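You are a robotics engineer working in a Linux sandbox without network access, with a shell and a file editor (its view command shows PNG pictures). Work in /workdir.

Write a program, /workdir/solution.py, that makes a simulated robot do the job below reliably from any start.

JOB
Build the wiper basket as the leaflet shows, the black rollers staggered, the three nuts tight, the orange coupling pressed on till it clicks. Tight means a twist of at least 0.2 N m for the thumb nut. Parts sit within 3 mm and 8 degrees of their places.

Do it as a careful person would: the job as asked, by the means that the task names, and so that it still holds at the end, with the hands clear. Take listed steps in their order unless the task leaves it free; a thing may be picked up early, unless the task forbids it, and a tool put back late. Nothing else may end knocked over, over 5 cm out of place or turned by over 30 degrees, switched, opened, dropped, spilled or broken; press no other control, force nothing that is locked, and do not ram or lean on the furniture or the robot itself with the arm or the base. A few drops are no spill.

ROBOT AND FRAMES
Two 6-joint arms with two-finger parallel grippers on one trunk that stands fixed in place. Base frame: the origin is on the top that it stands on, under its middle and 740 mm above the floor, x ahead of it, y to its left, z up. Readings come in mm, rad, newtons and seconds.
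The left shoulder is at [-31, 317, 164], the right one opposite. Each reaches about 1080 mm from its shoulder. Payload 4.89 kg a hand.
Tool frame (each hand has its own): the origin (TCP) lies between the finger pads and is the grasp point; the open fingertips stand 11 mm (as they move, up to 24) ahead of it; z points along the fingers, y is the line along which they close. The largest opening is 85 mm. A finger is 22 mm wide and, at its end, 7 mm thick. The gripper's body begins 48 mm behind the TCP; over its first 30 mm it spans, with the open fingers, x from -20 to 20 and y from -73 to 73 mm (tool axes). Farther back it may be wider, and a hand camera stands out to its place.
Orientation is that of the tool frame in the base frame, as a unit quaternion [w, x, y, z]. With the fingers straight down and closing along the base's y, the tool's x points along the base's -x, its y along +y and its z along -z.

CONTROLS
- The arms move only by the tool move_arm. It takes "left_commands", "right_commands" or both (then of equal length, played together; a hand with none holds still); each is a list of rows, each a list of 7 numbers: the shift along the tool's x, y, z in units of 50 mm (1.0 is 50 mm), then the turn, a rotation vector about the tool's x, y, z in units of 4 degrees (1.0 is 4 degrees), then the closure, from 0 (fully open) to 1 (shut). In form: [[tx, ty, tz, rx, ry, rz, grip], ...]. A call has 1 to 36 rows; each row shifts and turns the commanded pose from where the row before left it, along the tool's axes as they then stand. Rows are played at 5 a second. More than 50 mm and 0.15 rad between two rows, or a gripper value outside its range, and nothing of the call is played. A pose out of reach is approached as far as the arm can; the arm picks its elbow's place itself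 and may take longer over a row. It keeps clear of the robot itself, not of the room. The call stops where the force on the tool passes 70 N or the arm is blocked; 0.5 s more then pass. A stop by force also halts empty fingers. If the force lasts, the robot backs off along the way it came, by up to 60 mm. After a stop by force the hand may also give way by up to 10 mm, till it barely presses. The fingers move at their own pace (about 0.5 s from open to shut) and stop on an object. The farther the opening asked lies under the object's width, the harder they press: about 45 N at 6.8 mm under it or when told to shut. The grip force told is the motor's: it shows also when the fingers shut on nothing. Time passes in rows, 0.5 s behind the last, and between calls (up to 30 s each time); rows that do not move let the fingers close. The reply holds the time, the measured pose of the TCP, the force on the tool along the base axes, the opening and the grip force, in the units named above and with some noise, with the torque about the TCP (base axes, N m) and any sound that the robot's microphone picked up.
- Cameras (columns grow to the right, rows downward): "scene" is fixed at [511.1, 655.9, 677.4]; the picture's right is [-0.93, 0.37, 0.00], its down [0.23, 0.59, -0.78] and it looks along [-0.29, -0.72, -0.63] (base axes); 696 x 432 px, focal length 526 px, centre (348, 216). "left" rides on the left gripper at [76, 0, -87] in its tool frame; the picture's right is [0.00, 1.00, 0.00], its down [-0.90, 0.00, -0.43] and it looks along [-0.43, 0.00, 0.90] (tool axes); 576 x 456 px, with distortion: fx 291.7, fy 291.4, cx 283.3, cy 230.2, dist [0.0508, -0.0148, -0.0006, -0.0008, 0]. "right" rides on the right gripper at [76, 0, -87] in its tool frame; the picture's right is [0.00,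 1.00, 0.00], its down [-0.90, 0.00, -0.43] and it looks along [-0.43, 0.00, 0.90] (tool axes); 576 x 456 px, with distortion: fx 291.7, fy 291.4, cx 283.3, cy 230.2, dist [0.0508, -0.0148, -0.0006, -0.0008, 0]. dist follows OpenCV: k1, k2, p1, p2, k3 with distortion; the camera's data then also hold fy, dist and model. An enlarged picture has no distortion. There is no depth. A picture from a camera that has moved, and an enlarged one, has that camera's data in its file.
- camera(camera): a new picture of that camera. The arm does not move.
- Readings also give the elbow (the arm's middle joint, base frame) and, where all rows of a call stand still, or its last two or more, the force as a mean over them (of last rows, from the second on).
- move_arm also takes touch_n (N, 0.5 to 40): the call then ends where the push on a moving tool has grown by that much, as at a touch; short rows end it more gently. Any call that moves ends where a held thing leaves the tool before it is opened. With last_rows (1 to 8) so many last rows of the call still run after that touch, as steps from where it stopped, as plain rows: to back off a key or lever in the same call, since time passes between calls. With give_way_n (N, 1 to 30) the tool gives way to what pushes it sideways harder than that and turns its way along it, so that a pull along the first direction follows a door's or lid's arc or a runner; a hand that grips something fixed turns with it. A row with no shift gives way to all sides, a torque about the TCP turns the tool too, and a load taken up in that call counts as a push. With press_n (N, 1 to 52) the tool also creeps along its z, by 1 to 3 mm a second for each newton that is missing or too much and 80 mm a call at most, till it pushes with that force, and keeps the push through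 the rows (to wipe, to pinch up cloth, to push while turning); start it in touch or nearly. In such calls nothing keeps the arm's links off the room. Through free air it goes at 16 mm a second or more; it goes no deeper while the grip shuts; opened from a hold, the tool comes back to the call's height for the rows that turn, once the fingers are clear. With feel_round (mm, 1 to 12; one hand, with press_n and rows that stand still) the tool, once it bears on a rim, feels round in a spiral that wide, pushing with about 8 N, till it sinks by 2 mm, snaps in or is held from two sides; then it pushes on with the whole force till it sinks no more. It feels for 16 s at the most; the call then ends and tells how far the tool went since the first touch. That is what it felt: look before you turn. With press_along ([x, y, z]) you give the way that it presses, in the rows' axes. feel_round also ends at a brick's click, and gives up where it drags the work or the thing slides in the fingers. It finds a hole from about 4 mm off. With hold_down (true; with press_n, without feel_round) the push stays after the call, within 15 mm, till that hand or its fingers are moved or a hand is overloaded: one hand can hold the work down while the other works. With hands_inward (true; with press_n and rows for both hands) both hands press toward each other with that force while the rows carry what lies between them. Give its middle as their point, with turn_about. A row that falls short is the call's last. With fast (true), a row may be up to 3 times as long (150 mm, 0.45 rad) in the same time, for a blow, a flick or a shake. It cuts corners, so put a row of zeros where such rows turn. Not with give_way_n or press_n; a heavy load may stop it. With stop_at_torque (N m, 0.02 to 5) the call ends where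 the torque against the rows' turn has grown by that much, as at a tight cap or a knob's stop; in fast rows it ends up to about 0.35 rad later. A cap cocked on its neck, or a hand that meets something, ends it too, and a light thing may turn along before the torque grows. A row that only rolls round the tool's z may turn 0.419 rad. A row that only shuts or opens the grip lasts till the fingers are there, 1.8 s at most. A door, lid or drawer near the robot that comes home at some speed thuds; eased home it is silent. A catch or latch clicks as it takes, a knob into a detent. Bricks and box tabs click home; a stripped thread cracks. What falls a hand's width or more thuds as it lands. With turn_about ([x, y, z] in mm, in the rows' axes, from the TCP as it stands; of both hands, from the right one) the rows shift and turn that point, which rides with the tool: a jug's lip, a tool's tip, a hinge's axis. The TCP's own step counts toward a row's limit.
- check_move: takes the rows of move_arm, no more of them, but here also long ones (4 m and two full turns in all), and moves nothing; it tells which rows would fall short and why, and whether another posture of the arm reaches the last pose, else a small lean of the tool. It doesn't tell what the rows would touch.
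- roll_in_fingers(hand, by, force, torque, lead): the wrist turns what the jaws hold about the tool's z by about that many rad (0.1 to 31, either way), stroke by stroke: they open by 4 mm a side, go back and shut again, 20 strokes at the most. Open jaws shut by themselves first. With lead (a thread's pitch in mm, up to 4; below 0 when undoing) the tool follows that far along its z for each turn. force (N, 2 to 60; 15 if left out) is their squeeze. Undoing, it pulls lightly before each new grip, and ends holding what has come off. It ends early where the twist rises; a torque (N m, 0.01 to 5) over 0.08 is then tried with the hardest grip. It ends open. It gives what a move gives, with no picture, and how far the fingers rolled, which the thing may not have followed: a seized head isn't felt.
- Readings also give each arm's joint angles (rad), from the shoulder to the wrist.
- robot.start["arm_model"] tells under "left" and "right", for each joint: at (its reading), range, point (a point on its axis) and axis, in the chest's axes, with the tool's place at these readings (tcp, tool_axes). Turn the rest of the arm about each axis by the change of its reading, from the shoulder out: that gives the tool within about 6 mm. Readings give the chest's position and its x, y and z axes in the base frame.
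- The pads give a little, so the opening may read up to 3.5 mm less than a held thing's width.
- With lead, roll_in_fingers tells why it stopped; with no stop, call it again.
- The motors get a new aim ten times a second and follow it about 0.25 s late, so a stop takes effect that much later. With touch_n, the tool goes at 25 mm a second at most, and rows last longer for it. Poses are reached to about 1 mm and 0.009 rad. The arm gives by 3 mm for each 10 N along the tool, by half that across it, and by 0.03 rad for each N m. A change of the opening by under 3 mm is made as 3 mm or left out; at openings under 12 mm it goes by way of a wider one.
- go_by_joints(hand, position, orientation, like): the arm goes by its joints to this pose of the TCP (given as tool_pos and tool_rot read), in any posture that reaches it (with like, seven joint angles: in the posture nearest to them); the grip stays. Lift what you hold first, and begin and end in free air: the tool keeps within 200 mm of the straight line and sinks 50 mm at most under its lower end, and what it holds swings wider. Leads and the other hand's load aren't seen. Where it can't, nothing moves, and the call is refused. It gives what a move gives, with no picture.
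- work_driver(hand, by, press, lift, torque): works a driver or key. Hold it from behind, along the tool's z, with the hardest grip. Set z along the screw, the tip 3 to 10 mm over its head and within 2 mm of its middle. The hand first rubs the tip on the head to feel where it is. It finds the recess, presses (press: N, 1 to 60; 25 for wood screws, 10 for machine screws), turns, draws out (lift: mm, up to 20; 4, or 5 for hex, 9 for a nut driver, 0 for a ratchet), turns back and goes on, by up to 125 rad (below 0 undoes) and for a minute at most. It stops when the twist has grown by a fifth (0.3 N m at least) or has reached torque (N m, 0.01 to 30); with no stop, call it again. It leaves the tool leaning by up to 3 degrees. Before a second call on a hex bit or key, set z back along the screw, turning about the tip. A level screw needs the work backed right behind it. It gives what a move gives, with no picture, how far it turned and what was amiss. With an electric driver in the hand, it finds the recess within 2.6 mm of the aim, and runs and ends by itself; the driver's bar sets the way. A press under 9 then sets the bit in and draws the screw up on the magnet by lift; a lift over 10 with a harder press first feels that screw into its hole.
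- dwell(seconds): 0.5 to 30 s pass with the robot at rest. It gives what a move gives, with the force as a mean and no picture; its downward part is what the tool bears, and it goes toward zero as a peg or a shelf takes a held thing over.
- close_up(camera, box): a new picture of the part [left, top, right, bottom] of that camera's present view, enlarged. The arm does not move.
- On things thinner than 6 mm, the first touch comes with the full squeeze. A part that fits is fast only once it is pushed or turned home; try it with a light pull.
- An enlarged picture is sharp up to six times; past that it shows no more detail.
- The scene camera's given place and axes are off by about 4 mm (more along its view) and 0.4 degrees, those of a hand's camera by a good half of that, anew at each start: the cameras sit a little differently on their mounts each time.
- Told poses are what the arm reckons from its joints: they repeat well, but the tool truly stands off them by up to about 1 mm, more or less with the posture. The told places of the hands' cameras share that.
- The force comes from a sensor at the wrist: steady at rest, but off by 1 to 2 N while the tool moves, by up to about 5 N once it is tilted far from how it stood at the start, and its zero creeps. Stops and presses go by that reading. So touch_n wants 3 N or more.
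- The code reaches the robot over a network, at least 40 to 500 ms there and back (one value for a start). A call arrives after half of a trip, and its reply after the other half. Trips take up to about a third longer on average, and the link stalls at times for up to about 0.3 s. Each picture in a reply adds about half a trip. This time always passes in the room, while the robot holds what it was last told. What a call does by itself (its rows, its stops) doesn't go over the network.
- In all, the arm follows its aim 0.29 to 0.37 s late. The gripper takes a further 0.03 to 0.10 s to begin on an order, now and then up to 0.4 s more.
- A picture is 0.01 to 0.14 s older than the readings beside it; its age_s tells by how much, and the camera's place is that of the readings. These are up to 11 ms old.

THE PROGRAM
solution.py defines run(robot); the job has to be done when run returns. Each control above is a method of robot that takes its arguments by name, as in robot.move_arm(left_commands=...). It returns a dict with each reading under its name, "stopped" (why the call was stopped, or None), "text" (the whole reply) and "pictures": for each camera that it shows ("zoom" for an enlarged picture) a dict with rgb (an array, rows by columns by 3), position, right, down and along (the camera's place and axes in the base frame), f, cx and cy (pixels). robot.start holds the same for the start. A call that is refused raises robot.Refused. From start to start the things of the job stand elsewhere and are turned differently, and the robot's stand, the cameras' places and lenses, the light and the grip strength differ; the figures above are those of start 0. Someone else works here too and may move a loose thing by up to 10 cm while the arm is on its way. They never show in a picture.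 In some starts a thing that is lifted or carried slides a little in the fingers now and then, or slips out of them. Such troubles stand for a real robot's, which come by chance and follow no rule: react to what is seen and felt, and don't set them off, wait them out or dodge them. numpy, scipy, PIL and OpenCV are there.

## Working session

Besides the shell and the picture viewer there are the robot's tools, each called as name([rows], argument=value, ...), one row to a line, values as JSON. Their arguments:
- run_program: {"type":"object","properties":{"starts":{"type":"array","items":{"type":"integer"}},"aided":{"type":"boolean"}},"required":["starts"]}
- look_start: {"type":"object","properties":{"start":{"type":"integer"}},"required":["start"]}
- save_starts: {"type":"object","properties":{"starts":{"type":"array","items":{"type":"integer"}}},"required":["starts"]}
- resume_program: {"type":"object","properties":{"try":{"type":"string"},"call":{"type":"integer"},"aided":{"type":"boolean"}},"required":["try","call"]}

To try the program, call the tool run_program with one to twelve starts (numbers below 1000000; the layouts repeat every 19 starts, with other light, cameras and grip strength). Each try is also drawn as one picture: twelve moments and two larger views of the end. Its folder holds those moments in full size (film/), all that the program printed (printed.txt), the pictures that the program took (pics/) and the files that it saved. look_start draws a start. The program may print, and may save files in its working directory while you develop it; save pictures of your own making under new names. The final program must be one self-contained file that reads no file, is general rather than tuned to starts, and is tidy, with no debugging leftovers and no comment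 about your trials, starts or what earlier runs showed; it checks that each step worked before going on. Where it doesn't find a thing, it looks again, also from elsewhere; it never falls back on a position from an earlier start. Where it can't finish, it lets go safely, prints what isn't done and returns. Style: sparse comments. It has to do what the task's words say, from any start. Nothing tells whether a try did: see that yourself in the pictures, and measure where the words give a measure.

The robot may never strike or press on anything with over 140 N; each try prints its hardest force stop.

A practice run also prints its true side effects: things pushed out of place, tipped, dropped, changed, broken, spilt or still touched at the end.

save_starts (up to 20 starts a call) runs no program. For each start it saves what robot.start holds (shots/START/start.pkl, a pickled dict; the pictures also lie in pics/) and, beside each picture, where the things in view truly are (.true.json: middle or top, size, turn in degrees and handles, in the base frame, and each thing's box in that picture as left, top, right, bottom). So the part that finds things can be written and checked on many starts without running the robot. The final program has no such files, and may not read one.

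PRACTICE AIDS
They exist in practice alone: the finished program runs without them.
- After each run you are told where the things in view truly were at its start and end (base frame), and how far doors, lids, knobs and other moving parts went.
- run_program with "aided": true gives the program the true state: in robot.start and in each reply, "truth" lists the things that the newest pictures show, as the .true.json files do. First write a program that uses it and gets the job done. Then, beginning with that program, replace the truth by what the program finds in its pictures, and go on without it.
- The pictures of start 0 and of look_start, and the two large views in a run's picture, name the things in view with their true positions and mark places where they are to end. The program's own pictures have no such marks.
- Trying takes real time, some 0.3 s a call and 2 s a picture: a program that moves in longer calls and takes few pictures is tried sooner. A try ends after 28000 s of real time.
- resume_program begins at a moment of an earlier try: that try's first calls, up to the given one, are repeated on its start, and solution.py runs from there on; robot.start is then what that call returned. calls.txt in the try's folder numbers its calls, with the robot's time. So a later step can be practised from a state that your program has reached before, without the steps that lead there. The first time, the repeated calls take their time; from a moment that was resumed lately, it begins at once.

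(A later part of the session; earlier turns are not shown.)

```bash
cd /workdir && cat src/3_parts.py src/4_vision.py src/5_fit.py
```

```text
# ---------------------------------------------------------------- the parts

ROD_CIRCLE = 36.0
RING_TOP = 14.0
SHOULDER = 131.0
STUD_TOP = 146.0
PLATE_TOP = 5.0


def roller_outline(length):
    return [(5.5, 2.5), (8, 0), (12, 0), (13, 1), (13, length - 1), (12, length), (8, length), (5.5, length - 2.5)]


# Outlines (radius, height) of the turned parts, anticlockwise round the material.
OUTLINE = {
    'long roller': roller_outline(45),
    'short roller': roller_outline(25),
    'nut': [(3.5, 0), (6.5, 0), (6.5, 5), (13, 5), (13, 16), (3.5, 16)],
    'coupling': [(0, 0), (12.5, 0), (12.5, 23), (11.5, 24), (0, 24)],
    'hex': [(0, 24), (7, 24), (7, 31), (0, 31)],
    'plate': [(0, 0), (48.5, 0), (48.5, PLATE_TOP), (11, PLATE_TOP), (11, 27), (10, 28), (6, 28), (6, 38.5), (4.5, 40), (0, 40)],
    'frame': [(23.7, 0), (48.5, 0), (48.5, RING_TOP), (23.7, RING_TOP)],
    'hole': [(3.5, PLATE_TOP)],
    'rod': [(0, RING_TOP), (5, RING_TOP), (5, SHOULDER), (2.92, SHOULDER), (2.92, 144.4), (2, STUD_TOP), (0, STUD_TOP)],
}
HEIGHT = {kind: max(z for _, z in outline) for kind, outline in OUTLINE.items()}
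HEIGHT.update(frame=STUD_TOP, coupling=HEIGHT['hex'])
RADIUS = {kind: max(r for r, _ in outline) for kind, outline in OUTLINE.items()}
COLOUR = {'long roller': 'pale', 'short roller': 'dark', 'nut': 'brass', 'coupling': 'orange', 'plate': 'pale',
          'frame': 'pale'}
KIT = {'frame': 1, 'plate': 1, 'long roller': 6, 'short roller': 3, 'nut': 3, 'coupling': 1}
TRIAD = np.arange(3) * 2 * PI / 3


class Thing:
    """A part and its pose: origin is the middle of its underside, the z of axes runs up through it."""

    def __init__(self, kind, origin, axes=None):
        self.kind = kind
        self.origin = np.array(origin, float)
        self.axes = np.eye(3) if axes is None else axes

    def at(self, height):
        return self.origin + height * self.axes[:, 2]

    def middle(self):
        return self.at(HEIGHT[self.kind] / 2)

    def upright(self):
        return self.axes[2, 2] > 0.9

    def moved(self, position, axes):
        """The same thing, taken out of the frame (position, axes)."""
        return Thing(self.kind, position + axes @ self.origin, axes @ self.axes)

    def within(self, position, axes):
        """The same thing, told in the frame (position, axes)."""
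        return self.moved(-axes.T @ position, axes.T)

    def posts(self):
        x, y, z = self.origin
        if self.kind == 'plate' and self.upright():
            return [(x, y, RADIUS['plate'], z, z + PLATE_TOP), (x, y, 11, z, z + 28), (x, y, 6, z, z + 40)]
        if self.upright():
            return [(x, y, RADIUS[self.kind], z, z + HEIGHT[self.kind])]
        return [(x, y, r + 2, z - r, z + r) for x, y, z, r in self.spheres()]

    def spheres(self):
        r, h = RADIUS[self.kind], HEIGHT[self.kind]
        if self.kind != 'plate':
            return chain(self.at(min(r - 3, h / 2)), self.at(max(h - r + 3, h / 2)), r + 0.5, 3)
        rim = heading(np.arange(20) * PI / 10)
        local = np.concatenate([44 * rim, 24 * rim[::2]]) + 2 * UP
        return np.c_[self.origin + local @ self.axes.T, np.full(len(local), 6.0)]

    def bounds(self, margin=0.0):
        """Points round its lower and its upper rim."""
        rim = (RADIUS[self.kind] + margin) * heading(np.arange(12) * PI / 6) @ self.axes.T
        return np.concatenate([self.origin + rim, self.at(HEIGHT[self.kind]) + rim])

    def solids(self):
        """The turned pieces that it consists of, each with its place in the thing's own frame."""
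        if self.kind == 'coupling':
            return [('coupling', np.zeros(3)), ('hex', np.zeros(3))]
        extra = {'frame': 'rod', 'plate': 'hole'}.get(self.kind)
        return [(self.kind, np.zeros(3))] + [(extra, ROD_CIRCLE * way) for way in heading(TRIAD) if extra]


class Basket(Thing):
    """The frame with the parts that are on it. Its x points to the front rod; the rods count anticlockwise."""

    def __init__(self, origin):
        super().__init__('frame', origin)
        self.fitted = []

    def spin(self):
        return np.arctan2(self.axes[1, 0], self.axes[0, 0])

    def level(self):
        self.origin, self.axes = self.at(100) * [1, 1, 0], turn(self.spin() * UP)

    def placed(self, kind, place):
        return Thing(kind, place).moved(self.origin, self.axes)

    def solids(self):
        return super().solids() + [(piece, place + offset) for kind, place in self.fitted
                                   for piece, offset in Thing(kind, place).solids()]

    def posts(self):
        posts = [(*self.origin[:2], RADIUS['frame'], 0, RING_TOP)]
        for x, y, _ in self.origin + ROD_CIRCLE * heading(TRIAD) @ self.axes.T:
            posts += [(x, y, 5, 0, SHOULDER), (x, y, 3, 0, STUD_TOP)]
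        return posts + [post for kind, place in self.fitted for post in self.placed(kind, place).posts()]


# ---------------------------------------------------------------- pictures

def ramp(value, low, high):
    return np.clip((value - low) / (high - low), 0, 1)


def sample(image, pixels):
    """Bilinear values of an image at an array of pixels; zero outside it."""
    flat = np.clip(pixels, -9, 9999).reshape(-1, 2).astype(np.float32)
    width = 4096 if len(flat) > 4096 else max(len(flat), 1)
    padded = np.zeros((-(-max(len(flat), 1) // width) * width, 2), np.float32)
    padded[:len(flat)] = flat
    values = cv2.remap(image, padded.reshape(-1, width, 2), None, cv2.INTER_LINEAR)
    return values.reshape((-1,) + image.shape[2:])[:len(flat)].reshape(pixels.shape[:-1] + image.shape[2:])


class View:
    """A picture with its camera. mount corrects the camera's told place: a shift and a turn in its own axes."""

    def __init__(self, picture, mount=(0, 0, 0, 0, 0, 0), blockers=None):
        self.rgb = np.asarray(picture['rgb'], np.float32)
        self.told = (np.array(picture['position'], float),
                     Rotation.from_matrix(np.array([picture[k] for k in ('right', 'down', 'along')]).T).as_matrix())
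        self.focal = np.array([picture['f'], picture.get('fy', picture['f'])])
        self.centre = np.array([picture['cx'], picture['cy']])
        self.dist = picture.get('dist')
        self.blockers = blockers
        self.fingers = self.load = None
        self.cache = {}
        self.remount(mount)

    def remount(self, mount):
        position, axes = self.told
        self.position, self.axes = position + axes @ mount[:3], axes @ turn(mount[3:])

    def depth(self, points):
        return (points - self.position) @ self.axes[:, 2]

    def project(self, points):
        local = (points - self.position) @ self.axes
        flat = np.clip(local[..., :2] / np.maximum(local[..., 2:], 1), -1.6, 1.6)
        if self.dist is not None:
            k1, k2, p1, p2, k3 = self.dist
            x, y = flat[..., 0], flat[..., 1]
            q = x * x + y * y
            gain = 1 + q * (k1 + q * (k2 + q * k3))
            flat = np.stack([x * gain + 2 * p1 * x * y + p2 * (q + 2 * x * x),
                             y * gain + 2 * p2 * x * y + p1 * (q + 2 * y * y)], -1)
        return flat * self.focal + self.centre

    def clear(self):
        """One where the robot does not stand in the way."""
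        if 'clear' not in self.cache:
            mask = np.ones(self.rgb.shape[:2], np.float32)
            for *centre, radius in self.blockers if self.blockers is not None else []:
                sight = centre - self.position
                if self.depth(np.array(centre)) > radius + 3:
                    a = unit(np.cross(sight, [0.3, 0.5, 0.8]))
                    rim = heading(np.arange(16) * PI / 8) @ [a, np.cross(unit(sight), a), a]
                    outline = self.project(centre + (radius + 2) * rim)
                    cv2.fillConvexPoly(mask, cv2.convexHull(outline.astype(np.int32)), 0)
            self.cache['clear'] = mask
        return self.cache['clear']

    def free_sight(self, points):
        """Which points lie in the picture, with neither the fingers nor what they hold in the way."""
        pixels = self.project(points)
        free = np.all((pixels > 4) & (pixels < np.array(self.rgb.shape[1::-1]) - 5), -1)
        if self.fingers is not None:
            position, axes, gap = self.fingers
            eye, local = (self.position - position) @ axes, (points - position) @ axes
            rays = local[:, None] + np.linspace(0.01, 0.9, 60)[:, None] * (eye - local)[:, None]
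            x, y, z = np.abs(rays[..., 0]), np.abs(rays[..., 1]) - gap / 2, rays[..., 2] - tip_reach(gap)
            finger = (x < 12) & (y > -0.5) & (y < 15) & (z < 1)
            linkage = (x < 20.5) & (y > -3) & (y < 45) & (z < -35)
            free &= ~(finger | linkage).any(1)
        if self.load is not None:
            free &= ~hidden_by(self.load, points, self.position)
        return free & (gap_to_posts(chain(points, self.position, 0, 30)[:, 1:], MAST_POSTS) > 0)

    def colours(self):
        """How well each pixel fits the bench and the parts' colours, judged against the bench's blue."""
        if 'colours' not in self.cache:
            red, green, blue = np.moveaxis(np.log(cv2.GaussianBlur(self.rgb, (0, 0), 0.7) + 6), -1, 0)
            cool, light = blue - red, (red + green + blue) / 3
            spots = grid(80, 340, -350, 350, 4.0).reshape(-1, 3)
            pixels = self.project(spots)
            pixels = pixels[(sample(self.clear(), pixels) > 0.99) & (self.depth(spots) > 1)]
            tint = np.quantile(sample(cool, pixels), 0.6) if len(pixels) > 50 else np.quantile(cool, 0.8)
            bluish = (np.abs(cool - tint) < 0.07) & (self.clear() > 0)
            hue = ramp(cool - tint, -0.24, -0.14)
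            weight = np.float32((hue > 0.9) & (light > np.median(light[bluish]) - 0.7))
            shade = light - ((cv2.blur(weight * light, (61, 61)) + 0.01 * np.median(light[bluish]))
                             / (cv2.blur(weight, (61, 61)) + 0.01))
            orange = ramp(red - green - np.median((red - green)[bluish]), 0.47, 0.67)
            brass = ramp(green - blue + np.median((blue - green)[bluish]), 0.24, 0.34) * (1 - orange)
            dark = ramp(-shade, 0.35, 0.65)
            other = np.maximum(1 - hue, ramp(shade, 0.4, 0.6))
            pale = other * (1 - orange) * (1 - brass) * (1 - dark)
            self.cache['colours'] = {
                'bench': (1 - other) * (1 - ramp(-shade, 0.6, 0.9)), 'orange': orange, 'pale': pale,
                'brass': np.maximum(brass, 0.5 * pale * ramp(red, 5.4, 5.5)),
                'dark': np.maximum(dark, other * ramp(-shade, -0.1, 0.2)) * (1 - orange) * (1 - brass)}
        return self.cache['colours']

    def shows(self, colour, points):
        """For each row of points, the mean fit of a colour and the share of them that is in view."""
        pixels = self.project(points)
        seen = sample(self.clear(), pixels) * (self.depth(points) > 1)
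        fit = sample(np.float32(self.colours()[colour]), pixels)
        return (fit * seen).sum(-1) / np.maximum(seen.sum(-1), 1e-3), seen.mean(-1)


# ---------------------------------------------------------------- finding things

def grid(x0, x1, y0, y1, step, z=0.0):
    x, y = np.meshgrid(np.arange(x0, x1, step), np.arange(y0, y1, step), indexing='ij')
    return np.stack([x, y, np.full(x.shape, z)], -1)


def bench_map(views, points):
    """The share of the views that show bare bench at these points, and how many views see them."""
    fits, seen = np.moveaxis([view.shows('bench', points[..., None, :]) for view in views], 1, 0)
    return (fits * seen).sum(0) / np.maximum(seen.sum(0), 1e-3), seen.sum(0)


def find_leaflet(views):
    """The middle of the leaflet's lower edge, the direction into it and the x of the wall behind it."""
    xs = np.arange(-400.0, 700, 5)
    points = grid(-400, 700, -600, 600, 5.0)
    fit, seen = bench_map(views, points)
    bare = np.float32(fit * (seen > 0.5))
    ahead = bare[(xs > 440) & (xs < 600)].sum() > bare[(xs > -260) & (xs < -100)].sum()
    known = np.float32(np.minimum(seen, 1) * (2 * fit - 1))
    along, ends = np.linspace(-200, 200, 41), np.array([-235, -228, -221, 221, 228, 235.0])
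    outer = np.r_[np.c_[np.full(41, -7.0), along], np.c_[np.full(6, 8.0), ends]]
    inner = np.r_[np.c_[np.full(41, 7.0), along], np.c_[np.full(41, 30.0), 0.9 * along]]
    feet = (grid(270, 480, -260, 260, 4.0) if ahead else grid(-190, 0, -260, 260, 4.0)).reshape(-1, 3)[:, :2]
    best = (-np.inf, None)
    for angle in np.arange(-22, 23, 2) * DEG + (0 if ahead else PI):
        spin = turn(angle * UP)[:2, :2]
        score = sum(sign * sample(known, ((feet[:, None] + marks @ spin.T - [-400, -600]) / 5)[..., ::-1]).mean(-1)
                    for sign, marks in ((1, outer), (-1, inner)))
        if score.max() > best[0]:
            best = (score.max(), np.r_[feet[score.argmax()], angle])
    if best[0] < 0.7:
        return None
    front = xs[(bare > 0.6).sum(1) >= 20].max()
    return np.r_[best[1], 625 if ahead else np.clip(front - 690, -400, -280)]


def silhouette_score(views, kind, middles, axes, length):
    """How well the views show a cylinder of this kind's colour, with bench round it, at each of the places."""
    radius, total, weight = RADIUS[kind], 0, 0.25
    for view in views:
        sight = unit(middles - view.position)
        first = unit(np.cross(sight, [0.6, 0.8, 0.0]))
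        ways = np.einsum('kj,jnc->nkc', heading(np.arange(16) * PI / 8)[:, :2], [first, np.cross(sight, first)])
        axis = axes[:, None]
        lengthwise = dot(ways, axis)[..., None]
        rim = (middles[:, None] + np.clip(20 * lengthwise, -1, 1) * axis * length / 2
               + radius * unit(ways - lengthwise * axis))
        margin = 7 if radius > 20 else 3.2
        bare, seen = view.shows('bench', rim - margin * ways)
        colour, _ = view.shows(COLOUR[kind], rim - (margin + 3) * ways)
        around, seen_around = view.shows('bench', rim + (margin + 1) * ways)
        score = (1 - bare) * ramp(colour, 0.1, 0.8) * ramp(around, 0.15, 0.95)
        if radius > 20:
            hole, _ = view.shows('bench', middles[:, None] + 9 * ways)
            score = score * (ramp(hole, 0.1, 0.5) if kind == 'frame' else 1 - ramp(hole, 0.2, 0.6))
        trust = ramp(seen, 0.5, 0.9) * ramp(seen_around, 0.3, 0.7) * ramp(-sight[:, 2], 0.2, 0.8)
        trust = trust * np.minimum(1.5 * view.focal[0] / norm(middles - view.position), 1)
        total, weight = total + trust * score, weight + trust
    return total / weight


# Where the bulk of a standing part lies: the height of its middle, and its length.
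BULK = {'long roller': (22.5, 45), 'short roller': (12.5, 25), 'nut': (10.5, 11), 'coupling': (12, 24),
        'plate': (3, 2), 'frame': (12, 4)}


def find_things(views, wanted, taken, area=(-130, 460, -500, 500)):
    """Standing parts in the views, the likeliest first: at most wanted[kind] of a kind, none on a taken place."""
    hits = []
    for kind in (kind for kind, count in wanted.items() if count > 0):
        height, length = BULK[kind]
        cells = grid(*area, 2.0, height)
        size = int(RADIUS[kind] * 0.8) | 1
        hint = np.max([cv2.blur(np.float32(view.shows(COLOUR[kind], cells[..., None, :])[0]), (size, size))
                       for view in views], 0)
        cells = cells[hint > 0.4]
        score = silhouette_score(views, kind, cells, np.broadcast_to(UP, cells.shape), length)
        while len(cells) and score.max() > 0.38:
            distance = norm(cells - cells[score.argmax()])
            near = (distance < 8) & (score > 0.85 * score.max())
            hits.append((score.max(), Thing(kind, cells[near].mean(0) * [1, 1, 0])))
            cells, score = cells[distance > RADIUS[kind]], score[distance > RADIUS[kind]]
    found = []
    for score, thing in sorted(hits, key=lambda hit: -hit[0]):
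        apart = all(norm((thing.origin - other.middle())[:2]) > RADIUS[thing.kind] + RADIUS[other.kind] - 4
                    for other in found + taken)
        if apart and sum(other.kind == thing.kind for other in found) < wanted[thing.kind]:
            thing.score = score
            found.append(thing)
    return found


# ---------------------------------------------------------------- measuring things by their edges

def cross_section(outline):
    """The material of a turned piece on a 0.1 mm raster (height by radius), a hair smaller than it is."""
    mask = np.zeros((1500, 520), np.uint8)
    cv2.fillPoly(mask, [np.int32(np.round(10 * np.array(outline))) + [0, 10]], 1)
    return cv2.erode(mask, np.ones((5, 5), np.uint8)) > 0


SECTION = {kind: cross_section(outline) for kind, outline in OUTLINE.items()}


def hidden_by(thing, points, eye):
    """Which of the points (base frame) the thing hides from the eye."""
    steps = np.r_[0.5, 1, 1.6, 2.4, np.arange(3.5, 170, 2.5)]
    rays = (points[:, None] + steps[:, None] * unit(eye - points)[:, None] - thing.origin) @ thing.axes
    hidden = np.zeros(len(points), bool)
    for kind, place in thing.solids():
        local = rays - place
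        row = np.clip(local[..., 2] * 10 + 10.5, 0, 1499).astype(int)
        column = np.clip(np.hypot(local[..., 0], local[..., 1]) * 10 + 0.5, 0, 519).astype(int)
        hidden |= SECTION[kind][row, column].any(1)
    return hidden


def visible_edges(thing, view, only=None):
    """Points on the edges that the view should show, and the edges' directions, in the thing's own frame."""
    eye = (view.position - thing.origin) @ thing.axes
    points, ways = [], []
    for kind, place in thing.solids():
        if kind == 'hex' or only is not None and not only(kind, place):
            continue
        outline = OUTLINE[kind]
        for (r, z), (r2, z2) in zip(outline, outline[1:] + outline[:1]):
            if r > 0:
                angles = np.linspace(0, 2 * PI, int(np.clip(7 * r, 28, 130)), endpoint=False)
                points.append(place + r * heading(angles) + z * UP)
                ways.append(heading(angles + PI / 2))
            sight = eye - place
            if r == r2 and 0 < r < norm(sight[:2]) and z2 > z + 2:
                heights = np.linspace(z + 0.7, z2 - 0.7, int(np.clip(z2 - z, 4, 30)))[:, None]
                for sign in (-1, 1):
                    side = heading(np.arctan2(sight[1], sight[0]) + sign * np.arccos(r / norm(sight[:2])))
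                    points.append(place + r * side + heights * UP)
                    ways.append(np.tile(UP, (len(heights), 1)))
    points, ways = np.concatenate(points), np.concatenate(ways)
    world = thing.origin + points @ thing.axes.T
    keep = (world[:, 2] > -1) & view.free_sight(world)
    keep[keep] = ~hidden_by(thing, world[keep], view.position)
    return points[keep], ways[keep]


def edge_pixels(thing, view, points, ways):
    pixels = view.project(thing.origin + points @ thing.axes.T)
    along = unit(view.project(thing.origin + (points + 0.1 * ways) @ thing.axes.T) - pixels)
    return pixels, along[:, ::-1] * [1, -1]


def edge_strength(view, pixels, normals, blur):
    """The colour step across each normal, in units of the picture's grain."""
    if blur not in view.cache:
        smooth = cv2.GaussianBlur(np.sqrt(view.rgb + 4), (0, 0), blur)
        slopes = [cv2.Sobel(smooth, cv2.CV_32F, *order, ksize=3) / 8 for order in ((1, 0), (0, 1))]
        grain = max(np.median(norm(slopes[0][::3, ::3])), 0.035 / blur)
        view.cache[blur] = [slope / grain for slope in slopes]
    across, down = (sample(slope, pixels) for slope in view.cache[blur])
    return norm(across * normals[..., :1] + down * normals[..., 1:])


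def scale_of(thing, view):
    """Pixels per mm at the thing."""
    return view.focal[0] / max(view.depth(thing.middle()), 30)


def search(thing, view, shifts, only=None):
    """Moves the thing by the shift at which its edges fit the view best; gives that fit."""
    points, ways = visible_edges(thing, view, only)
    if len(points) < 10:
        return 0.0
    step = len(points) // 300 + 1
    points, ways = points[::step], ways[::step]
    normals = edge_pixels(thing, view, points, ways)[1]
    pixels = view.project(thing.origin + shifts[:, None] + points @ thing.axes.T)
    blur = max(round(0.45 * scale_of(thing, view)), 1)
    strength = edge_strength(view, pixels, normals, blur)
    stray = edge_strength(view, pixels, normals[:, ::-1] * [1, -1], blur)
    score = (np.maximum(strength - 1.5 * stray, 0) / (strength + 8)).mean(1)
    thing.origin = thing.origin + shifts[score.argmax()]
    return score.max()


def match(thing, view, points, ways, reach):
    """For each edge point, the picture's edge within about reach pixels: pixels, normals and weights."""
    pixels, normals = edge_pixels(thing, view, points, ways)
    offsets = np.arange(-int(2.5 * reach) - 2, int(2.5 * reach) + 3.0)
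    ray = pixels[:, None] + offsets[:, None] * normals[:, None]
    along = normals[:, None, ::-1] * [1.5, -1.5]
    profile = np.mean([edge_strength(view, ray + k * along, normals[:, None], 1.2) for k in (-1, 0, 1)], 0)
    before, here, after = profile[:, :-2], profile[:, 1:-1], profile[:, 2:]
    peak = (here > before) & (here >= after)
    place = offsets[1:-1] + 0.5 * (after - before) / np.where(peak, 2 * here - before - after, 1) * peak
    weights = peak * ramp(here, 2.0, 5.0) * (0.5 + here / (2 * here + 30) * 2) * np.exp(-0.5 * (place / reach) ** 2)
    total = weights.sum(1)
    offset = (weights * place).sum(1) / np.maximum(total, 1e-9)
    return pixels + offset[:, None] * normals, normals, np.minimum(total, 1)


def share_shown(basket, view, kind, place):
    """How much of the upper edges of a part on the basket the view bears out."""
    points, ways = visible_edges(basket, view, lambda k, p: k == kind and norm(p - place) < 0.1)
    upper = points[:, 2] > place[2] + 4
    if upper.sum() < 10:
        return 0.0
    return float(match(basket, view, points[upper], ways[upper], 0.6 * scale_of(basket, view))[2].mean())


def least_squares(residuals, spread, rounds=2):
    """Gauss-Newton from zero; spread tells how far each unknown is expected to stray."""
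    spread = np.asarray(spread, float)
    x = np.zeros(len(spread))
    for _ in range(rounds):
        error = residuals(x * spread)
        slope = np.array([residuals((x + 1e-3 * e) * spread) - error for e in np.eye(len(x))]).T / 1e-3
        x -= np.linalg.solve(slope.T @ slope + np.eye(len(x)), slope.T @ error + x)
    return x * spread


def nudged(thing, change):
    """Origin and axes after a shift and a turn about the thing's middle, both in the base frame."""
    spin = turn(change[3:])
    return thing.middle() + change[:3] + spin @ (thing.origin - thing.middle()), spin @ thing.axes


def misfit(origin, axes, view, points, targets, normals, weights):
    return np.sqrt(weights) * dot(view.project(origin + points @ axes.T) - targets, normals)


SLIDE = np.array([[5, 0, 0, 0, 0, 0], [0, 5, 0, 0, 0, 0]], float)
SLIDE_AND_SPIN = np.vstack([SLIDE, [0, 0, 0, 0, 0, 0.1]])


def refine(thing, view, freedoms, only=None, reach=1.2):
    """Fits the thing to the view's edges along the freedoms (rows of shift and turn); gives the share that fits."""
    scale = scale_of(thing, view)
    for i, pixels in enumerate(np.geomspace(max(reach * scale, 1.3), 1.3, 10)):
        if i % 5 == 0:
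            points, ways = visible_edges(thing, view, only)
            if len(points) < 10:
                return 0.0
        pairs = (points, *match(thing, view, points, ways, pixels))
        change = least_squares(lambda x: misfit(*nudged(thing, x @ freedoms), view, *pairs), np.ones(len(freedoms)), 1)
        thing.origin, thing.axes = nudged(thing, change @ freedoms)
    thing.pairs = pairs
    return float(pairs[-1].mean())


def best_spin(thing, view, only=None):
    """Turns a three-fold thing about its axis to where its edges fit best."""
    start, best = thing.axes, (-1, None)
    for angle in np.arange(-60, 60, 2.5) * DEG:
        thing.axes = start @ turn(angle * UP)
        best = max(best, (search(thing, view, np.zeros((1, 3)), only), angle))
    thing.axes = start @ turn(best[1] * UP)


def measure(thing, view, reach=12.0, spin=False):
    """Finds a thing that rests on the bench near its expected place; gives the share of its edges that fit."""
    shifts = grid(-reach, reach + 0.1, -reach, reach + 0.1, 1.0).reshape(-1, 3)
    if spin:
        search(thing, view, shifts, lambda kind, place: kind == thing.kind)
        refine(thing, view, SLIDE, lambda kind, place: kind == thing.kind)
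        best_spin(thing, view, lambda kind, place: kind != thing.kind)
    else:
        search(thing, view, shifts)
    round_thing = thing.upright() and thing.kind not in ('frame', 'plate')
    return refine(thing, view, SLIDE if round_thing else SLIDE_AND_SPIN, reach=2.0 if spin else 1.2)
```

```bash
cd /workdir && cat src/6_job.py
```

```text
# ---------------------------------------------------------------- the job

# How a standing part is taken: its width there, the height of the grip's middle, how far the fingertips
# reach past that, and the height that they have to stay above.
GRIP = {'long roller': (26, 35, 10, 0), 'short roller': (26, 16, 9, 0), 'nut': (26.5, 10.5, 6, 0),
        'coupling': (25, 14, 8, 0), 'plate': (22, 19, 9, PLATE_TOP)}
YAWS = np.arange(-180, 180, 10) * DEG
TILTS = np.array([0, -12, 12, -22, 22, -30, 30, -38, 38]) * DEG
CLEAR = 16
SWING = 42 * DEG
NUT_OPEN = 34
NUT_SEAT = SHOULDER + PLATE_TOP
NUT_GRIP = tip_reach(26) + 5
HUB_TOP = SHOULDER + 28
STUB_TOP = SHOULDER + 40
STROKE = SWING / PI
ALL_WAYS = np.diag([3, 3, 3, 0.01, 0.01, 0.05])


def rod_place(rod, height):
    return ROD_CIRCLE * heading(TRIAD[rod]) + height * UP


def grasp_poses(thing, yaws, tilts):
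    width, height, bite, floor = GRIP[thing.kind]
    poses = np.c_[np.zeros((len(yaws), 3)), yaws, tilts]
    height = np.maximum(height, floor + 2.5 + bite * np.cos(tilts) + 11 * np.abs(np.sin(tilts)))
    poses[:, :3] = thing.origin + np.outer(height, UP) - (tip_reach(width) - bite) * tool_axes(poses)[..., 2]
    return poses


def carrying(held, place, yaws):
    """Tool poses that hold the part upright with its underside at the place."""
    yaws = np.asarray(yaws, float)
    poses = np.zeros(yaws.shape + (5,))
    poses[..., 3], poses[..., 4] = yaws, np.arctan2(-held.axes[0, 2], -held.axes[2, 2])
    poses[..., :3] = place - tool_axes(poses) @ held.origin
    return poses


class Job:
    def __init__(self, robot):
        self.robot = robot
        self.room = Room()
        self.hands = [Hand(robot, name, self.room) for name in SIDE]
        self.basket = None

    # ------------------------------------------------------------ looking

    def survey(self):
        for hand in sorted(self.hands, key=lambda hand: -abs(hand.pose[1])):
            hand.park()
        views = [View(self.robot.camera(camera='scene')['pictures']['scene'], blockers=self.room.blockers())]
        for hand in self.hands:
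            s = hand.side
            for pose in ([175, 110 * s, 340, -s * PI / 2, 5 * DEG], [150, -20 * s, 340, s * PI / 2, -25 * DEG]):
                hand.travel(pose)
                views.append(hand.look())
            hand.park()
        return views

    def prepare(self):
        views = self.survey()
        self.room.leaflet = find_leaflet(views)
        things = find_things(views, KIT, [])
        self.room.things = [thing for thing in things if thing.kind != 'frame']
        self.basket = self.room.basket = Basket(next(thing.origin for thing in things if thing.kind == 'frame'))
        for hand in sorted(self.hands, key=lambda hand: hand.side * self.side_of('nut'), reverse=True):
            self.calibrate(hand)
        front = self.room.leaflet[2] + PI
        self.basket.axes = turn((front + wrap(self.basket.spin() - front, 2 * PI / 3)) * UP)

    def side_of(self, kind):
        return np.sign(sum(thing.origin[1] for thing in self.room.things if thing.kind == kind))

    def calibrate(self, hand):
        """Finds how the camera truly sits on the hand, from views of the frame at several turns of the wrist."""
        self.room.other(hand).park()
        basket, sightings = self.basket, []
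        poses = np.array([[*basket.origin[:2], 185, yaw, 0] for yaw in YAWS])
        poses = poses[self.room.slack(hand, poses) > 6]
        poses = poses[np.argsort(Posture(hand.side, poses).roll)]
        poses = poses[np.round(np.linspace(0.08, 0.92, 4) * (len(poses) - 1)).astype(int)]
        for pose in poses:
            hand.travel(pose)
            view = hand.look(basket.bounds(6))
            basket.level()
            measure(basket, view, spin=not sightings)
            refine(basket, view, ALL_WAYS, reach=2.0)
            if refine(basket, view, ALL_WAYS) > 0.6:
                sightings.append((view, basket.pairs))
        basket.level()

        def misfits(x):
            for view, _ in sightings:
                view.remount(x[:6])
            origin, axes = nudged(basket, np.r_[x[6:8], 0, 0, 0, x[8]])
            return 0.2 * np.concatenate([misfit(origin, axes, view, *pairs) for view, pairs in sightings])

        x = least_squares(misfits, [3, 3, 3, 0.004, 0.004, 0.004, 5, 5, 0.05], 3)
        hand.mount = x[:6]
        basket.origin, basket.axes = nudged(basket, np.r_[x[6:8], 0, 0, 0, x[8]])
        note('mount', hand.name, len(sightings), x[:3], 5 * np.std(misfits(x)), basket.origin, basket.spin() / DEG)

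    def find_basket(self, hand, points=None, before_it=None):
        basket = self.basket
        before = basket.at(140), basket.spin()
        basket.level()
        view = hand.look(basket.bounds(5) if points is None else np.array(points))
        view.load = view.load or before_it
        measure(basket, view, 6)
        fit = refine(basket, view, ALL_WAYS)
        if fit < 0.6:
            basket.origin, basket.axes = before[0] * [1, 1, 0], turn(before[1] * UP)
            measure(basket, view, 12, spin=True)
            fit = refine(basket, view, ALL_WAYS)
        note(' basket', fit, basket.at(140) - before[0], (basket.spin() - before[1]) / DEG, basket.axes[:2, 2] / DEG, pic=(view, basket))
        if fit < 0.45:
            raise Trouble('the frame is not where it was')
        view.load = None
        return view

    def find_held(self, hand):
        held = hand.held.moved(hand.position, hand.axes)
        view = hand.look(held.bounds(4))
        view.load = None
        x, y, z = hand.axes.T
        ways = [np.r_[3 * x, 0, 0, 0], np.r_[3 * z, 0, 0, 0], np.r_[y, 0, 0, 0], np.r_[0, 0, 0, 0.05 * y]]
        if held.kind == 'plate':
            ways += [np.r_[0, 0, 0, 0.05 * held.axes[:, 2]], np.r_[0, 0, 0, 0.01 * np.cross(y, held.axes[:, 2])]]
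        fit = refine(held, view, np.array(ways), reach=1.5)
        held = held.within(hand.position, hand.axes)
        note(' held', fit, held.middle() - hand.held.middle(), (held.axes[:, 2] - hand.held.axes[:, 2]) / DEG, pic=(view, held.moved(hand.position, hand.axes)))
        hand.held = held

    # ------------------------------------------------------------ picking

    def grips(self, hand, thing, yaws, tilts):
        """For each way of taking the thing: the grasp, the pose that points the fingers at it, and the slack."""
        grasps = grasp_poses(thing, yaws, tilts)
        lean = np.cos(tilts)
        hovers = backed_off(grasps, np.maximum((64 - grasps[:, 2]) / lean + 24, 45))
        slack = self.room.slack(hand, np.linspace(grasps, hovers, 3), GRIP[thing.kind][0] + CLEAR, skip=thing)
        return grasps, hovers, slack.min(0)

    def best_grips(self, hand, thing, suits):
        """The best few safe ways of taking the thing that suit what follows, as (yaw, tilt)."""
        grasps, hovers, slack = self.grips(hand, thing, *(a.ravel() for a in np.meshgrid(YAWS, TILTS)))
        sight = chain(thing.middle(), hovers[:, :3] + tool_axes(hovers) @ CAMERA_AT, 10, 12)[:, 1:]
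        hidden = gap_to_posts(sight, MAST_POSTS + self.basket.posts()) < 0
        cost = hand.effort(hovers, slack) + 50 * np.abs(grasps[:, 4]) + 25 * hidden
        verdicts, chosen = {}, []
        for grasp in grasps[[i for i in np.argsort(cost) if slack[i] > 1]]:
            key = tuple(grasp[3 if thing.kind == 'plate' else 4:])
            if key not in verdicts:
                verdicts[key] = suits(hand, thing.within(grasp[:3], tool_axes(grasp)))
            if verdicts[key]:
                chosen.append(grasp[3:])
            if len(chosen) == 12 or chosen and len(verdicts) > 5:
                break
        return np.array(chosen)

    def hands_for(self, thing):
        return sorted(self.hands, key=lambda hand: -hand.side * (thing.origin[1] + 70 * self.side_of(thing.kind)))

    def choose(self, kind, suits):
        things = sorted((t for t in self.room.things if t.kind == kind), key=lambda t: norm(t.origin - self.basket.origin))
        for test in (suits, lambda hand, held: True):
            for thing in things:
                for hand in self.hands_for(thing):
                    ways = self.best_grips(hand, thing, test)
                    if len(ways):
                        return hand, thing, ways
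        raise NoWay(f'no {kind} is in reach')

    def pick(self, hand, thing, ways):
        room = self.room
        room.other(hand).park()
        hand.asked_gap = GRIP[thing.kind][0] + CLEAR
        _, hovers, slack = self.grips(hand, thing, *ways.T)
        i = hand.travel_to_best(hovers, slack, 100 * np.arange(len(ways)))
        note('hover', hand.name, thing.kind, thing.origin[:2], ways[i] / DEG, slack[i])
        view = hand.look(thing.bounds(12))
        before = thing.origin
        fit = measure(thing, view, spin=thing.kind == 'plate')
        note(' seen', fit, thing.origin - before, pic=(view, thing))
        if fit < 0.4:
            raise Trouble('not there')
        grasp, hover, slack = (a[0] for a in self.grips(hand, thing, *ways[i, :, None]))
        grasp, hover = hand.near(grasp), hand.near(hover)
        hand.line_up(hover + 0.3 * (grasp - hover))
        if hand.follow([grasp], pace=6, touch_n=7):
            raise Trouble('touched')
        hand.set_gap(0)
        note(' gap', hand.gap, hand.force, hand.position - grasp[:3])
        room.things.remove(thing)
        hand.held = thing.within(hand.position, hand.axes)
        hand.held.origin[1] = 0
        hand.go([hover])

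    def set_aside(self, hand, suits):
        """Stands the held part on a free spot from which it can be taken in a way that suits."""
        room, kind = self.room, hand.held.kind
        spots = grid(140, 331, -240, 241, 20.0).reshape(-1, 3)
        posts = MAST_POSTS + [post for thing in room.things + [self.basket] for post in thing.posts()]
        free = gap_to_posts(np.c_[spots + 2 * UP, np.full(len(spots), RADIUS[kind])][:, None], posts)
        cost = norm(spots - self.basket.origin - [60, 0, 0]) + 0.3 * norm(spots - hand.position) + 6 * np.maximum(65 - free, 0)
        for spot in spots[[i for i in np.argsort(cost) if free[i] > 30]][:40]:
            paths = np.array([carrying(hand.held, spot + z * UP, YAWS) for z in (60, 30, 0)])
            slack = room.slack(hand, paths, hand.gap + CLEAR).min(0)
            if slack.max() > 4 and any(len(self.best_grips(h, Thing(kind, spot), suits)) for h in self.hands):
                break
        else:
            raise NoWay(f'there is no free spot for the {kind}')
        yaw = YAWS[hand.travel_to_best(paths[0], slack)]
        note('aside', spot, yaw / DEG)
        self.find_held(hand)
        above, low, down = (hand.near(carrying(hand.held, spot + z * UP, yaw)) for z in (60, 6, -3))
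        if hand.follow([low], pace=6, touch_n=7):
            raise Trouble('touched')
        hand.follow([down], pace=1, touch_n=3)
        thing = hand.held.moved(hand.position, hand.axes)
        note(' down', thing.origin - spot, hand.force)
        room.things.append(Thing(kind, thing.origin * [1, 1, 0], turn(np.arctan2(*thing.axes[1::-1, 0]) * UP)))
        hand.held = None
        hand.set_gap(hand.gap + CLEAR)
        hand.go([above])

    def fetch(self, kind, options):
        """Takes a part and brings it to where it can be fitted from; gives the hand and the yaw for that."""
        def suits(hand, held):
            return options(hand, held)[1].max() > 1

        for _ in range(3):
            hand, thing, ways = self.choose(kind, suits)
            self.pick(hand, thing, ways)
            poses, slack, cost = options(hand, hand.held)
            if slack.max() > 0:
                i = hand.travel_to_best(poses, slack, cost)
                note('ready', hand.pose[3:] / DEG, slack[i])
                self.find_held(hand)
                self.find_basket(hand)
                return hand
            self.set_aside(hand, suits)
        raise NoWay(f'the {kind} cannot be brought to its place')

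    def on_rod(self, held, rod, height, yaws):
        return carrying(held, self.basket.placed(held.kind, rod_place(rod, height)).origin, yaws)

    # ------------------------------------------------------------ rollers

    def roller_depths(self, hand, held, rod, seat, yaws):
        """For each yaw, how far down the rod the hand can take the roller, and the slack above the rod."""
        heights = np.linspace(STUD_TOP + 18, seat + 1, 20)
        paths = np.array([self.on_rod(held, rod, z, yaws) for z in heights])
        slack = np.minimum(*(self.room.slack(hand, paths, 26 + more) for more in (0, 12)))
        slack = np.minimum.accumulate(slack)
        return heights[np.maximum((slack > 1).sum(0) - 1, 0)], slack[0]

    def fit_roller(self, kind, rod):
        basket = self.basket
        place = rod_place(rod, RING_TOP)
        place[2] += sum(HEIGHT[k] for k, p in basket.fitted if norm((p - place)[:2]) < 1)

        def options(hand, held):
            lows, slack = self.roller_depths(hand, held, rod, place[2], YAWS)
            return self.on_rod(held, rod, STUD_TOP + 18, YAWS), np.where(lows < place[2] + 66, slack, -1), lows

        hand = self.fetch(kind, options)
        yaw = hand.aimed()[3]
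        low = self.roller_depths(hand, hand.held, rod, place[2], [yaw])[0][0]
        top, entry, down = (self.on_rod(hand.held, rod, z, yaw) for z in (STUD_TOP + 18, STUD_TOP + 5, low))
        hand.line_up(entry)
        note(' entry', hand.pose[:3] - entry[:3], hand.force, 'fall', low - place[2])
        stopped = hand.follow([down], pace=5, touch_n=12)
        note(' down', hand.pose[:3] - down[:3], hand.force)
        if stopped:
            raise Trouble('stuck')
        hand.held = None
        hand.set_gap(hand.gap + 12)
        hand.go([top])
        basket.fitted.append((kind, place))
        self.find_basket(hand)

    # ------------------------------------------------------------ plate

    def plate_yaws(self, held):
        """The three yaws at which the held plate's holes match the rods."""
        hole = tool_axes(carrying(held, np.zeros(3), 0.0)) @ held.axes[:, 0]
        return self.basket.spin() - np.arctan2(hole[1], hole[0]) + TRIAD

    def fit_plate(self):
        basket, room = self.basket, self.room

        def options(hand, held):
            yaws = self.plate_yaws(held)
            looks, above, down = (carrying(held, basket.at(z), yaws) for z in (STUD_TOP + 25, STUD_TOP + 25, SHOULDER))
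            looks[:, :3] -= 75 * heading(yaws)
            slack = room.slack(hand, [looks, above], 22, held.spheres()).min(0)
            return looks, np.minimum(slack, room.slack(hand, down, 22 + CLEAR)), 0

        hand = self.fetch('plate', options)
        yaw = hand.pose[3] + wrap(self.plate_yaws(hand.held)[0] - hand.pose[3], 2 * PI / 3)

        def at(z):
            return carrying(hand.held, basket.at(z), yaw)

        top = at(STUD_TOP + 25)
        hand.go([top])
        hand.line_up(at(STUD_TOP + 4))
        note(' entry', hand.pose[:3] - at(STUD_TOP + 4)[:3], hand.force)
        hand.follow([at(SHOULDER - 3)], pace=1.6, touch_n=7)
        note(' down', hand.pose[:3] - at(SHOULDER)[:3], hand.force, hand.torque)
        if hand.pose[2] - at(SHOULDER)[2] > 2.5:
            raise Trouble('stuck')
        hand.held = None
        hand.set_gap(hand.gap + CLEAR)
        hand.go([top])
        basket.fitted.append(('plate', SHOULDER * UP))
        self.find_basket(hand)

    # ------------------------------------------------------------ nuts

    def sweeps(self, rod):
        """The two sets of tool poses through which a hand can turn this rod's nut without meeting the hub."""
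        poses = np.zeros((2, 5, 5))
        poses[..., :3] = self.basket.placed('nut', rod_place(rod, NUT_SEAT + NUT_GRIP)).origin
        poses[..., 3] = self.basket.spin() + TRIAD[rod] + np.array([[0], [PI]]) + np.linspace(SWING, -SWING, 5)
        return poses

    def braces(self, worker, rod, sweep):
        """Ways for the other hand to hold another rod's rollers from the side: grasps, poses before them, slack."""
        hand = self.room.other(worker)
        grasps = backed_off([[*self.basket.placed('nut', rod_place(other, height)).origin,
                              self.basket.spin() + TRIAD[other] + aside * DEG, tilt * DEG]
                             for other in range(3) if other != rod for height in (60, 100)
                             for aside in range(-64, 65, 8) for tilt in (42, 54, 66, 78)], 8)
        hovers = backed_off(grasps, 55)
        slack = self.room.slack(hand, np.linspace(grasps, hovers, 3), 26 + CLEAR, beside=sweep).min(0)
        return grasps, hovers, slack

    def fit_nut(self):
        def room_to_turn(hand):
            slack = self.room.slack(hand, self.sweeps(rod), NUT_OPEN, skip=self.basket).min(1)
            for i, sweep in enumerate(self.sweeps(rod)):
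                steady = np.abs(np.diff(Posture(hand.side, sweep).roll)).max() < 1
                slack[i] = min(slack[i], self.braces(hand, rod, sweep)[2].max()) if steady and slack[i] > 0 else -1
            return slack

        def options(hand, held):
            poses = self.on_rod(held, rod, STUD_TOP + 22, self.sweeps(rod)[:, 0, 3])
            return poses, np.where(np.abs(poses[:, 4]) < 2 * DEG, slacks[hand], -1), 0

        taken = [place for kind, place in self.basket.fitted if kind == 'nut']
        for rod in (rod for rod in range(3) if all(norm(place - rod_place(rod, NUT_SEAT)) > 1 for place in taken)):
            slacks = {hand: room_to_turn(hand) for hand in self.hands}
            if np.max(list(slacks.values())) > 1:
                break
        note('slacks', rod, *slacks.values())
        hand = self.fetch('nut', options)
        sweep = min(self.sweeps(rod), key=lambda sweep: abs(wrap(sweep[0, 3] - hand.pose[3])))
        start, end = sweep[[0, -1], 3]
        entry, top, down = (hand.near(self.on_rod(hand.held, rod, STUD_TOP + z, start)) for z in (3, 0, -8))
        hand.line_up(entry)
        note(' entry', hand.pose[:3] - entry[:3], hand.force, hand.held.origin)
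        hand.follow([down], pace=1, touch_n=4)
        note(' touch', hand.pose[:3] - top[:3], hand.force, hand.torque)
        hand.twist([(start, 1, 0)] * 3 + [(end, 7 * DEG, 0)] + [(end, 1, 0)] * 2, press_n=5)
        note(' turned', hand.position - top[:3], hand.force)
        hand.held = None
        hand.set_gap(NUT_OPEN)
        hand.line_up(sweep[-1])
        self.working = hand, rod, sweep

    def brace(self, worker, rod, sweep):
        """Has the other hand hold the frame, which would else turn along with the nut; gives its way back."""
        hand = self.room.other(worker)
        grasps, hovers, slack = self.braces(worker, rod, sweep)
        hand.asked_gap = 26 + CLEAR
        i = hand.travel_to_best(hovers, slack, 20 * grasps[:, 4])
        grasp, hover = hand.near(grasps[i]), hand.near(hovers[i])
        note('brace', hand.name, grasp[:3], grasp[3:] / DEG, slack[i])
        hand.line_up(hover + 0.3 * (grasp - hover))
        if hand.follow([grasp], pace=6, touch_n=7):
            raise Trouble('touched')
        hand.set_gap(0)
        note(' gap', hand.gap, hand.force)
        return hover

    def run_nut(self):
        hand, rod, sweep = self.working
        self.way_back = self.brace(hand, rod, sweep)
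        start, end = sweep[[0, -1], 3]
        regrip = [(start, 0.4, NUT_OPEN), (start, 1, NUT_OPEN), (start, 1, 0)]
        for i, (count, step) in enumerate([(3, 0.4)] * 5 + [(2, 0.2)] * 16):
            stroke = regrip + [(end, step, 0), (end, 1, 0), (end, 1, NUT_OPEN)]
            stopped = hand.twist(stroke * count, stop_at_torque=0.15)
            note('  run', i, hand.position - sweep[0, :3], hand.force, hand.torque[2] * 100, hand.gap)
            if stopped:
                hand.set_gap(NUT_OPEN)
                break

    def tighten(self):
        hand, rod, sweep = self.working
        start, end = sweep[[0, -1], 3]
        for _ in range(4):
            hand.twist([(start, 0.4, NUT_OPEN), (start, 1, NUT_OPEN)])
            zero, twists = hand.torque[2], []
            hand.twist([(start, 1, 0)] * 2)
            for yaw in np.linspace(start, end, 22)[1:]:
                hand.twist([(yaw, 2 * DEG, 0)] + [(yaw, 1, 0)] * 2)
                twists.append(hand.torque[2] - zero)
                if twists[-1] > 0.31:
                    break
            note(' twists', np.array(twists) * 100, hand.force, hand.gap)
            hand.set_gap(NUT_OPEN)
            if max(twists) > 0.26:
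                break
        helper = self.room.other(hand)
        helper.set_gap(26 + CLEAR)
        helper.go([self.way_back])
        helper.park()
        hand.go([shifted(hand.aimed(), 40 * UP)])
        self.basket.fitted.append(('nut', rod_place(rod, NUT_SEAT)))
        self.find_basket(hand)

    # ------------------------------------------------------------ coupling

    def fit_coupling(self):
        basket, room = self.basket, self.room

        def options(hand, held):
            above, down = (carrying(held, basket.at(z), YAWS) for z in (STUB_TOP + 20, HUB_TOP))
            return above, room.slack(hand, [above, down], 25 + CLEAR).min(0), 0

        hand = self.fetch('coupling', options)
        yaw = hand.aimed()[3]
        top, entry, down = (carrying(hand.held, basket.at(z), yaw) for z in (STUB_TOP + 20, STUB_TOP + 4, HUB_TOP - 3))
        hand.line_up(entry)
        note(' entry', hand.pose[:3] - entry[:3], hand.force)
        hand.follow([down], pace=1, touch_n=5)
        note(' down', hand.held.moved(hand.position, hand.axes).origin - basket.at(HUB_TOP), hand.force)
        hand.held = None
        hand.set_gap(hand.gap + CLEAR)
        hand.go([top])
        basket.fitted.append(('coupling', HUB_TOP * UP))
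        self.working = hand

    def press_coupling(self):
        hand, basket, room = self.working, self.basket, self.room
        self.find_basket(hand)
        seated = basket.at(HUB_TOP + HEIGHT['coupling'] + tip_reach(0))
        poses = np.array([[*seated, yaw, 0] for yaw in YAWS])
        above = backed_off(poses, 25)
        i = hand.travel_to_best(above, room.slack(hand, [poses, above], skip=basket).min(0))
        hand.set_gap(0)
        pose = hand.near(poses[i])
        hand.line_up(shifted(pose, 14 * UP))
        hand.follow([shifted(pose, -3 * UP)], pace=1, touch_n=4)
        note(' touch', hand.position - seated, hand.force)
        for _ in range(12):
            hand.play([shifted(hand.aimed(), -z * UP) for z in (1, 2, 2, 2)])
            note(' push', hand.position - seated, hand.force)
            if hand.force[2] > 38:
                break
        hand.go([shifted(pose, 25 * UP)])
        hand.set_gap(60)
        self.find_basket(hand)
        for hand in self.hands:
            hand.park()


STEPS = [('prepare',)] + [('fit_roller', 'short roller' if rod == layer else 'long roller', rod)
                          for layer in range(3) for rod in range(3)] + [('fit_plate',)]
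for rod in (1, 0, 2):
    STEPS += [('fit_nut',), ('run_nut',), ('tighten',)]
STEPS += [('fit_coupling',), ('press_coupling',)]
```

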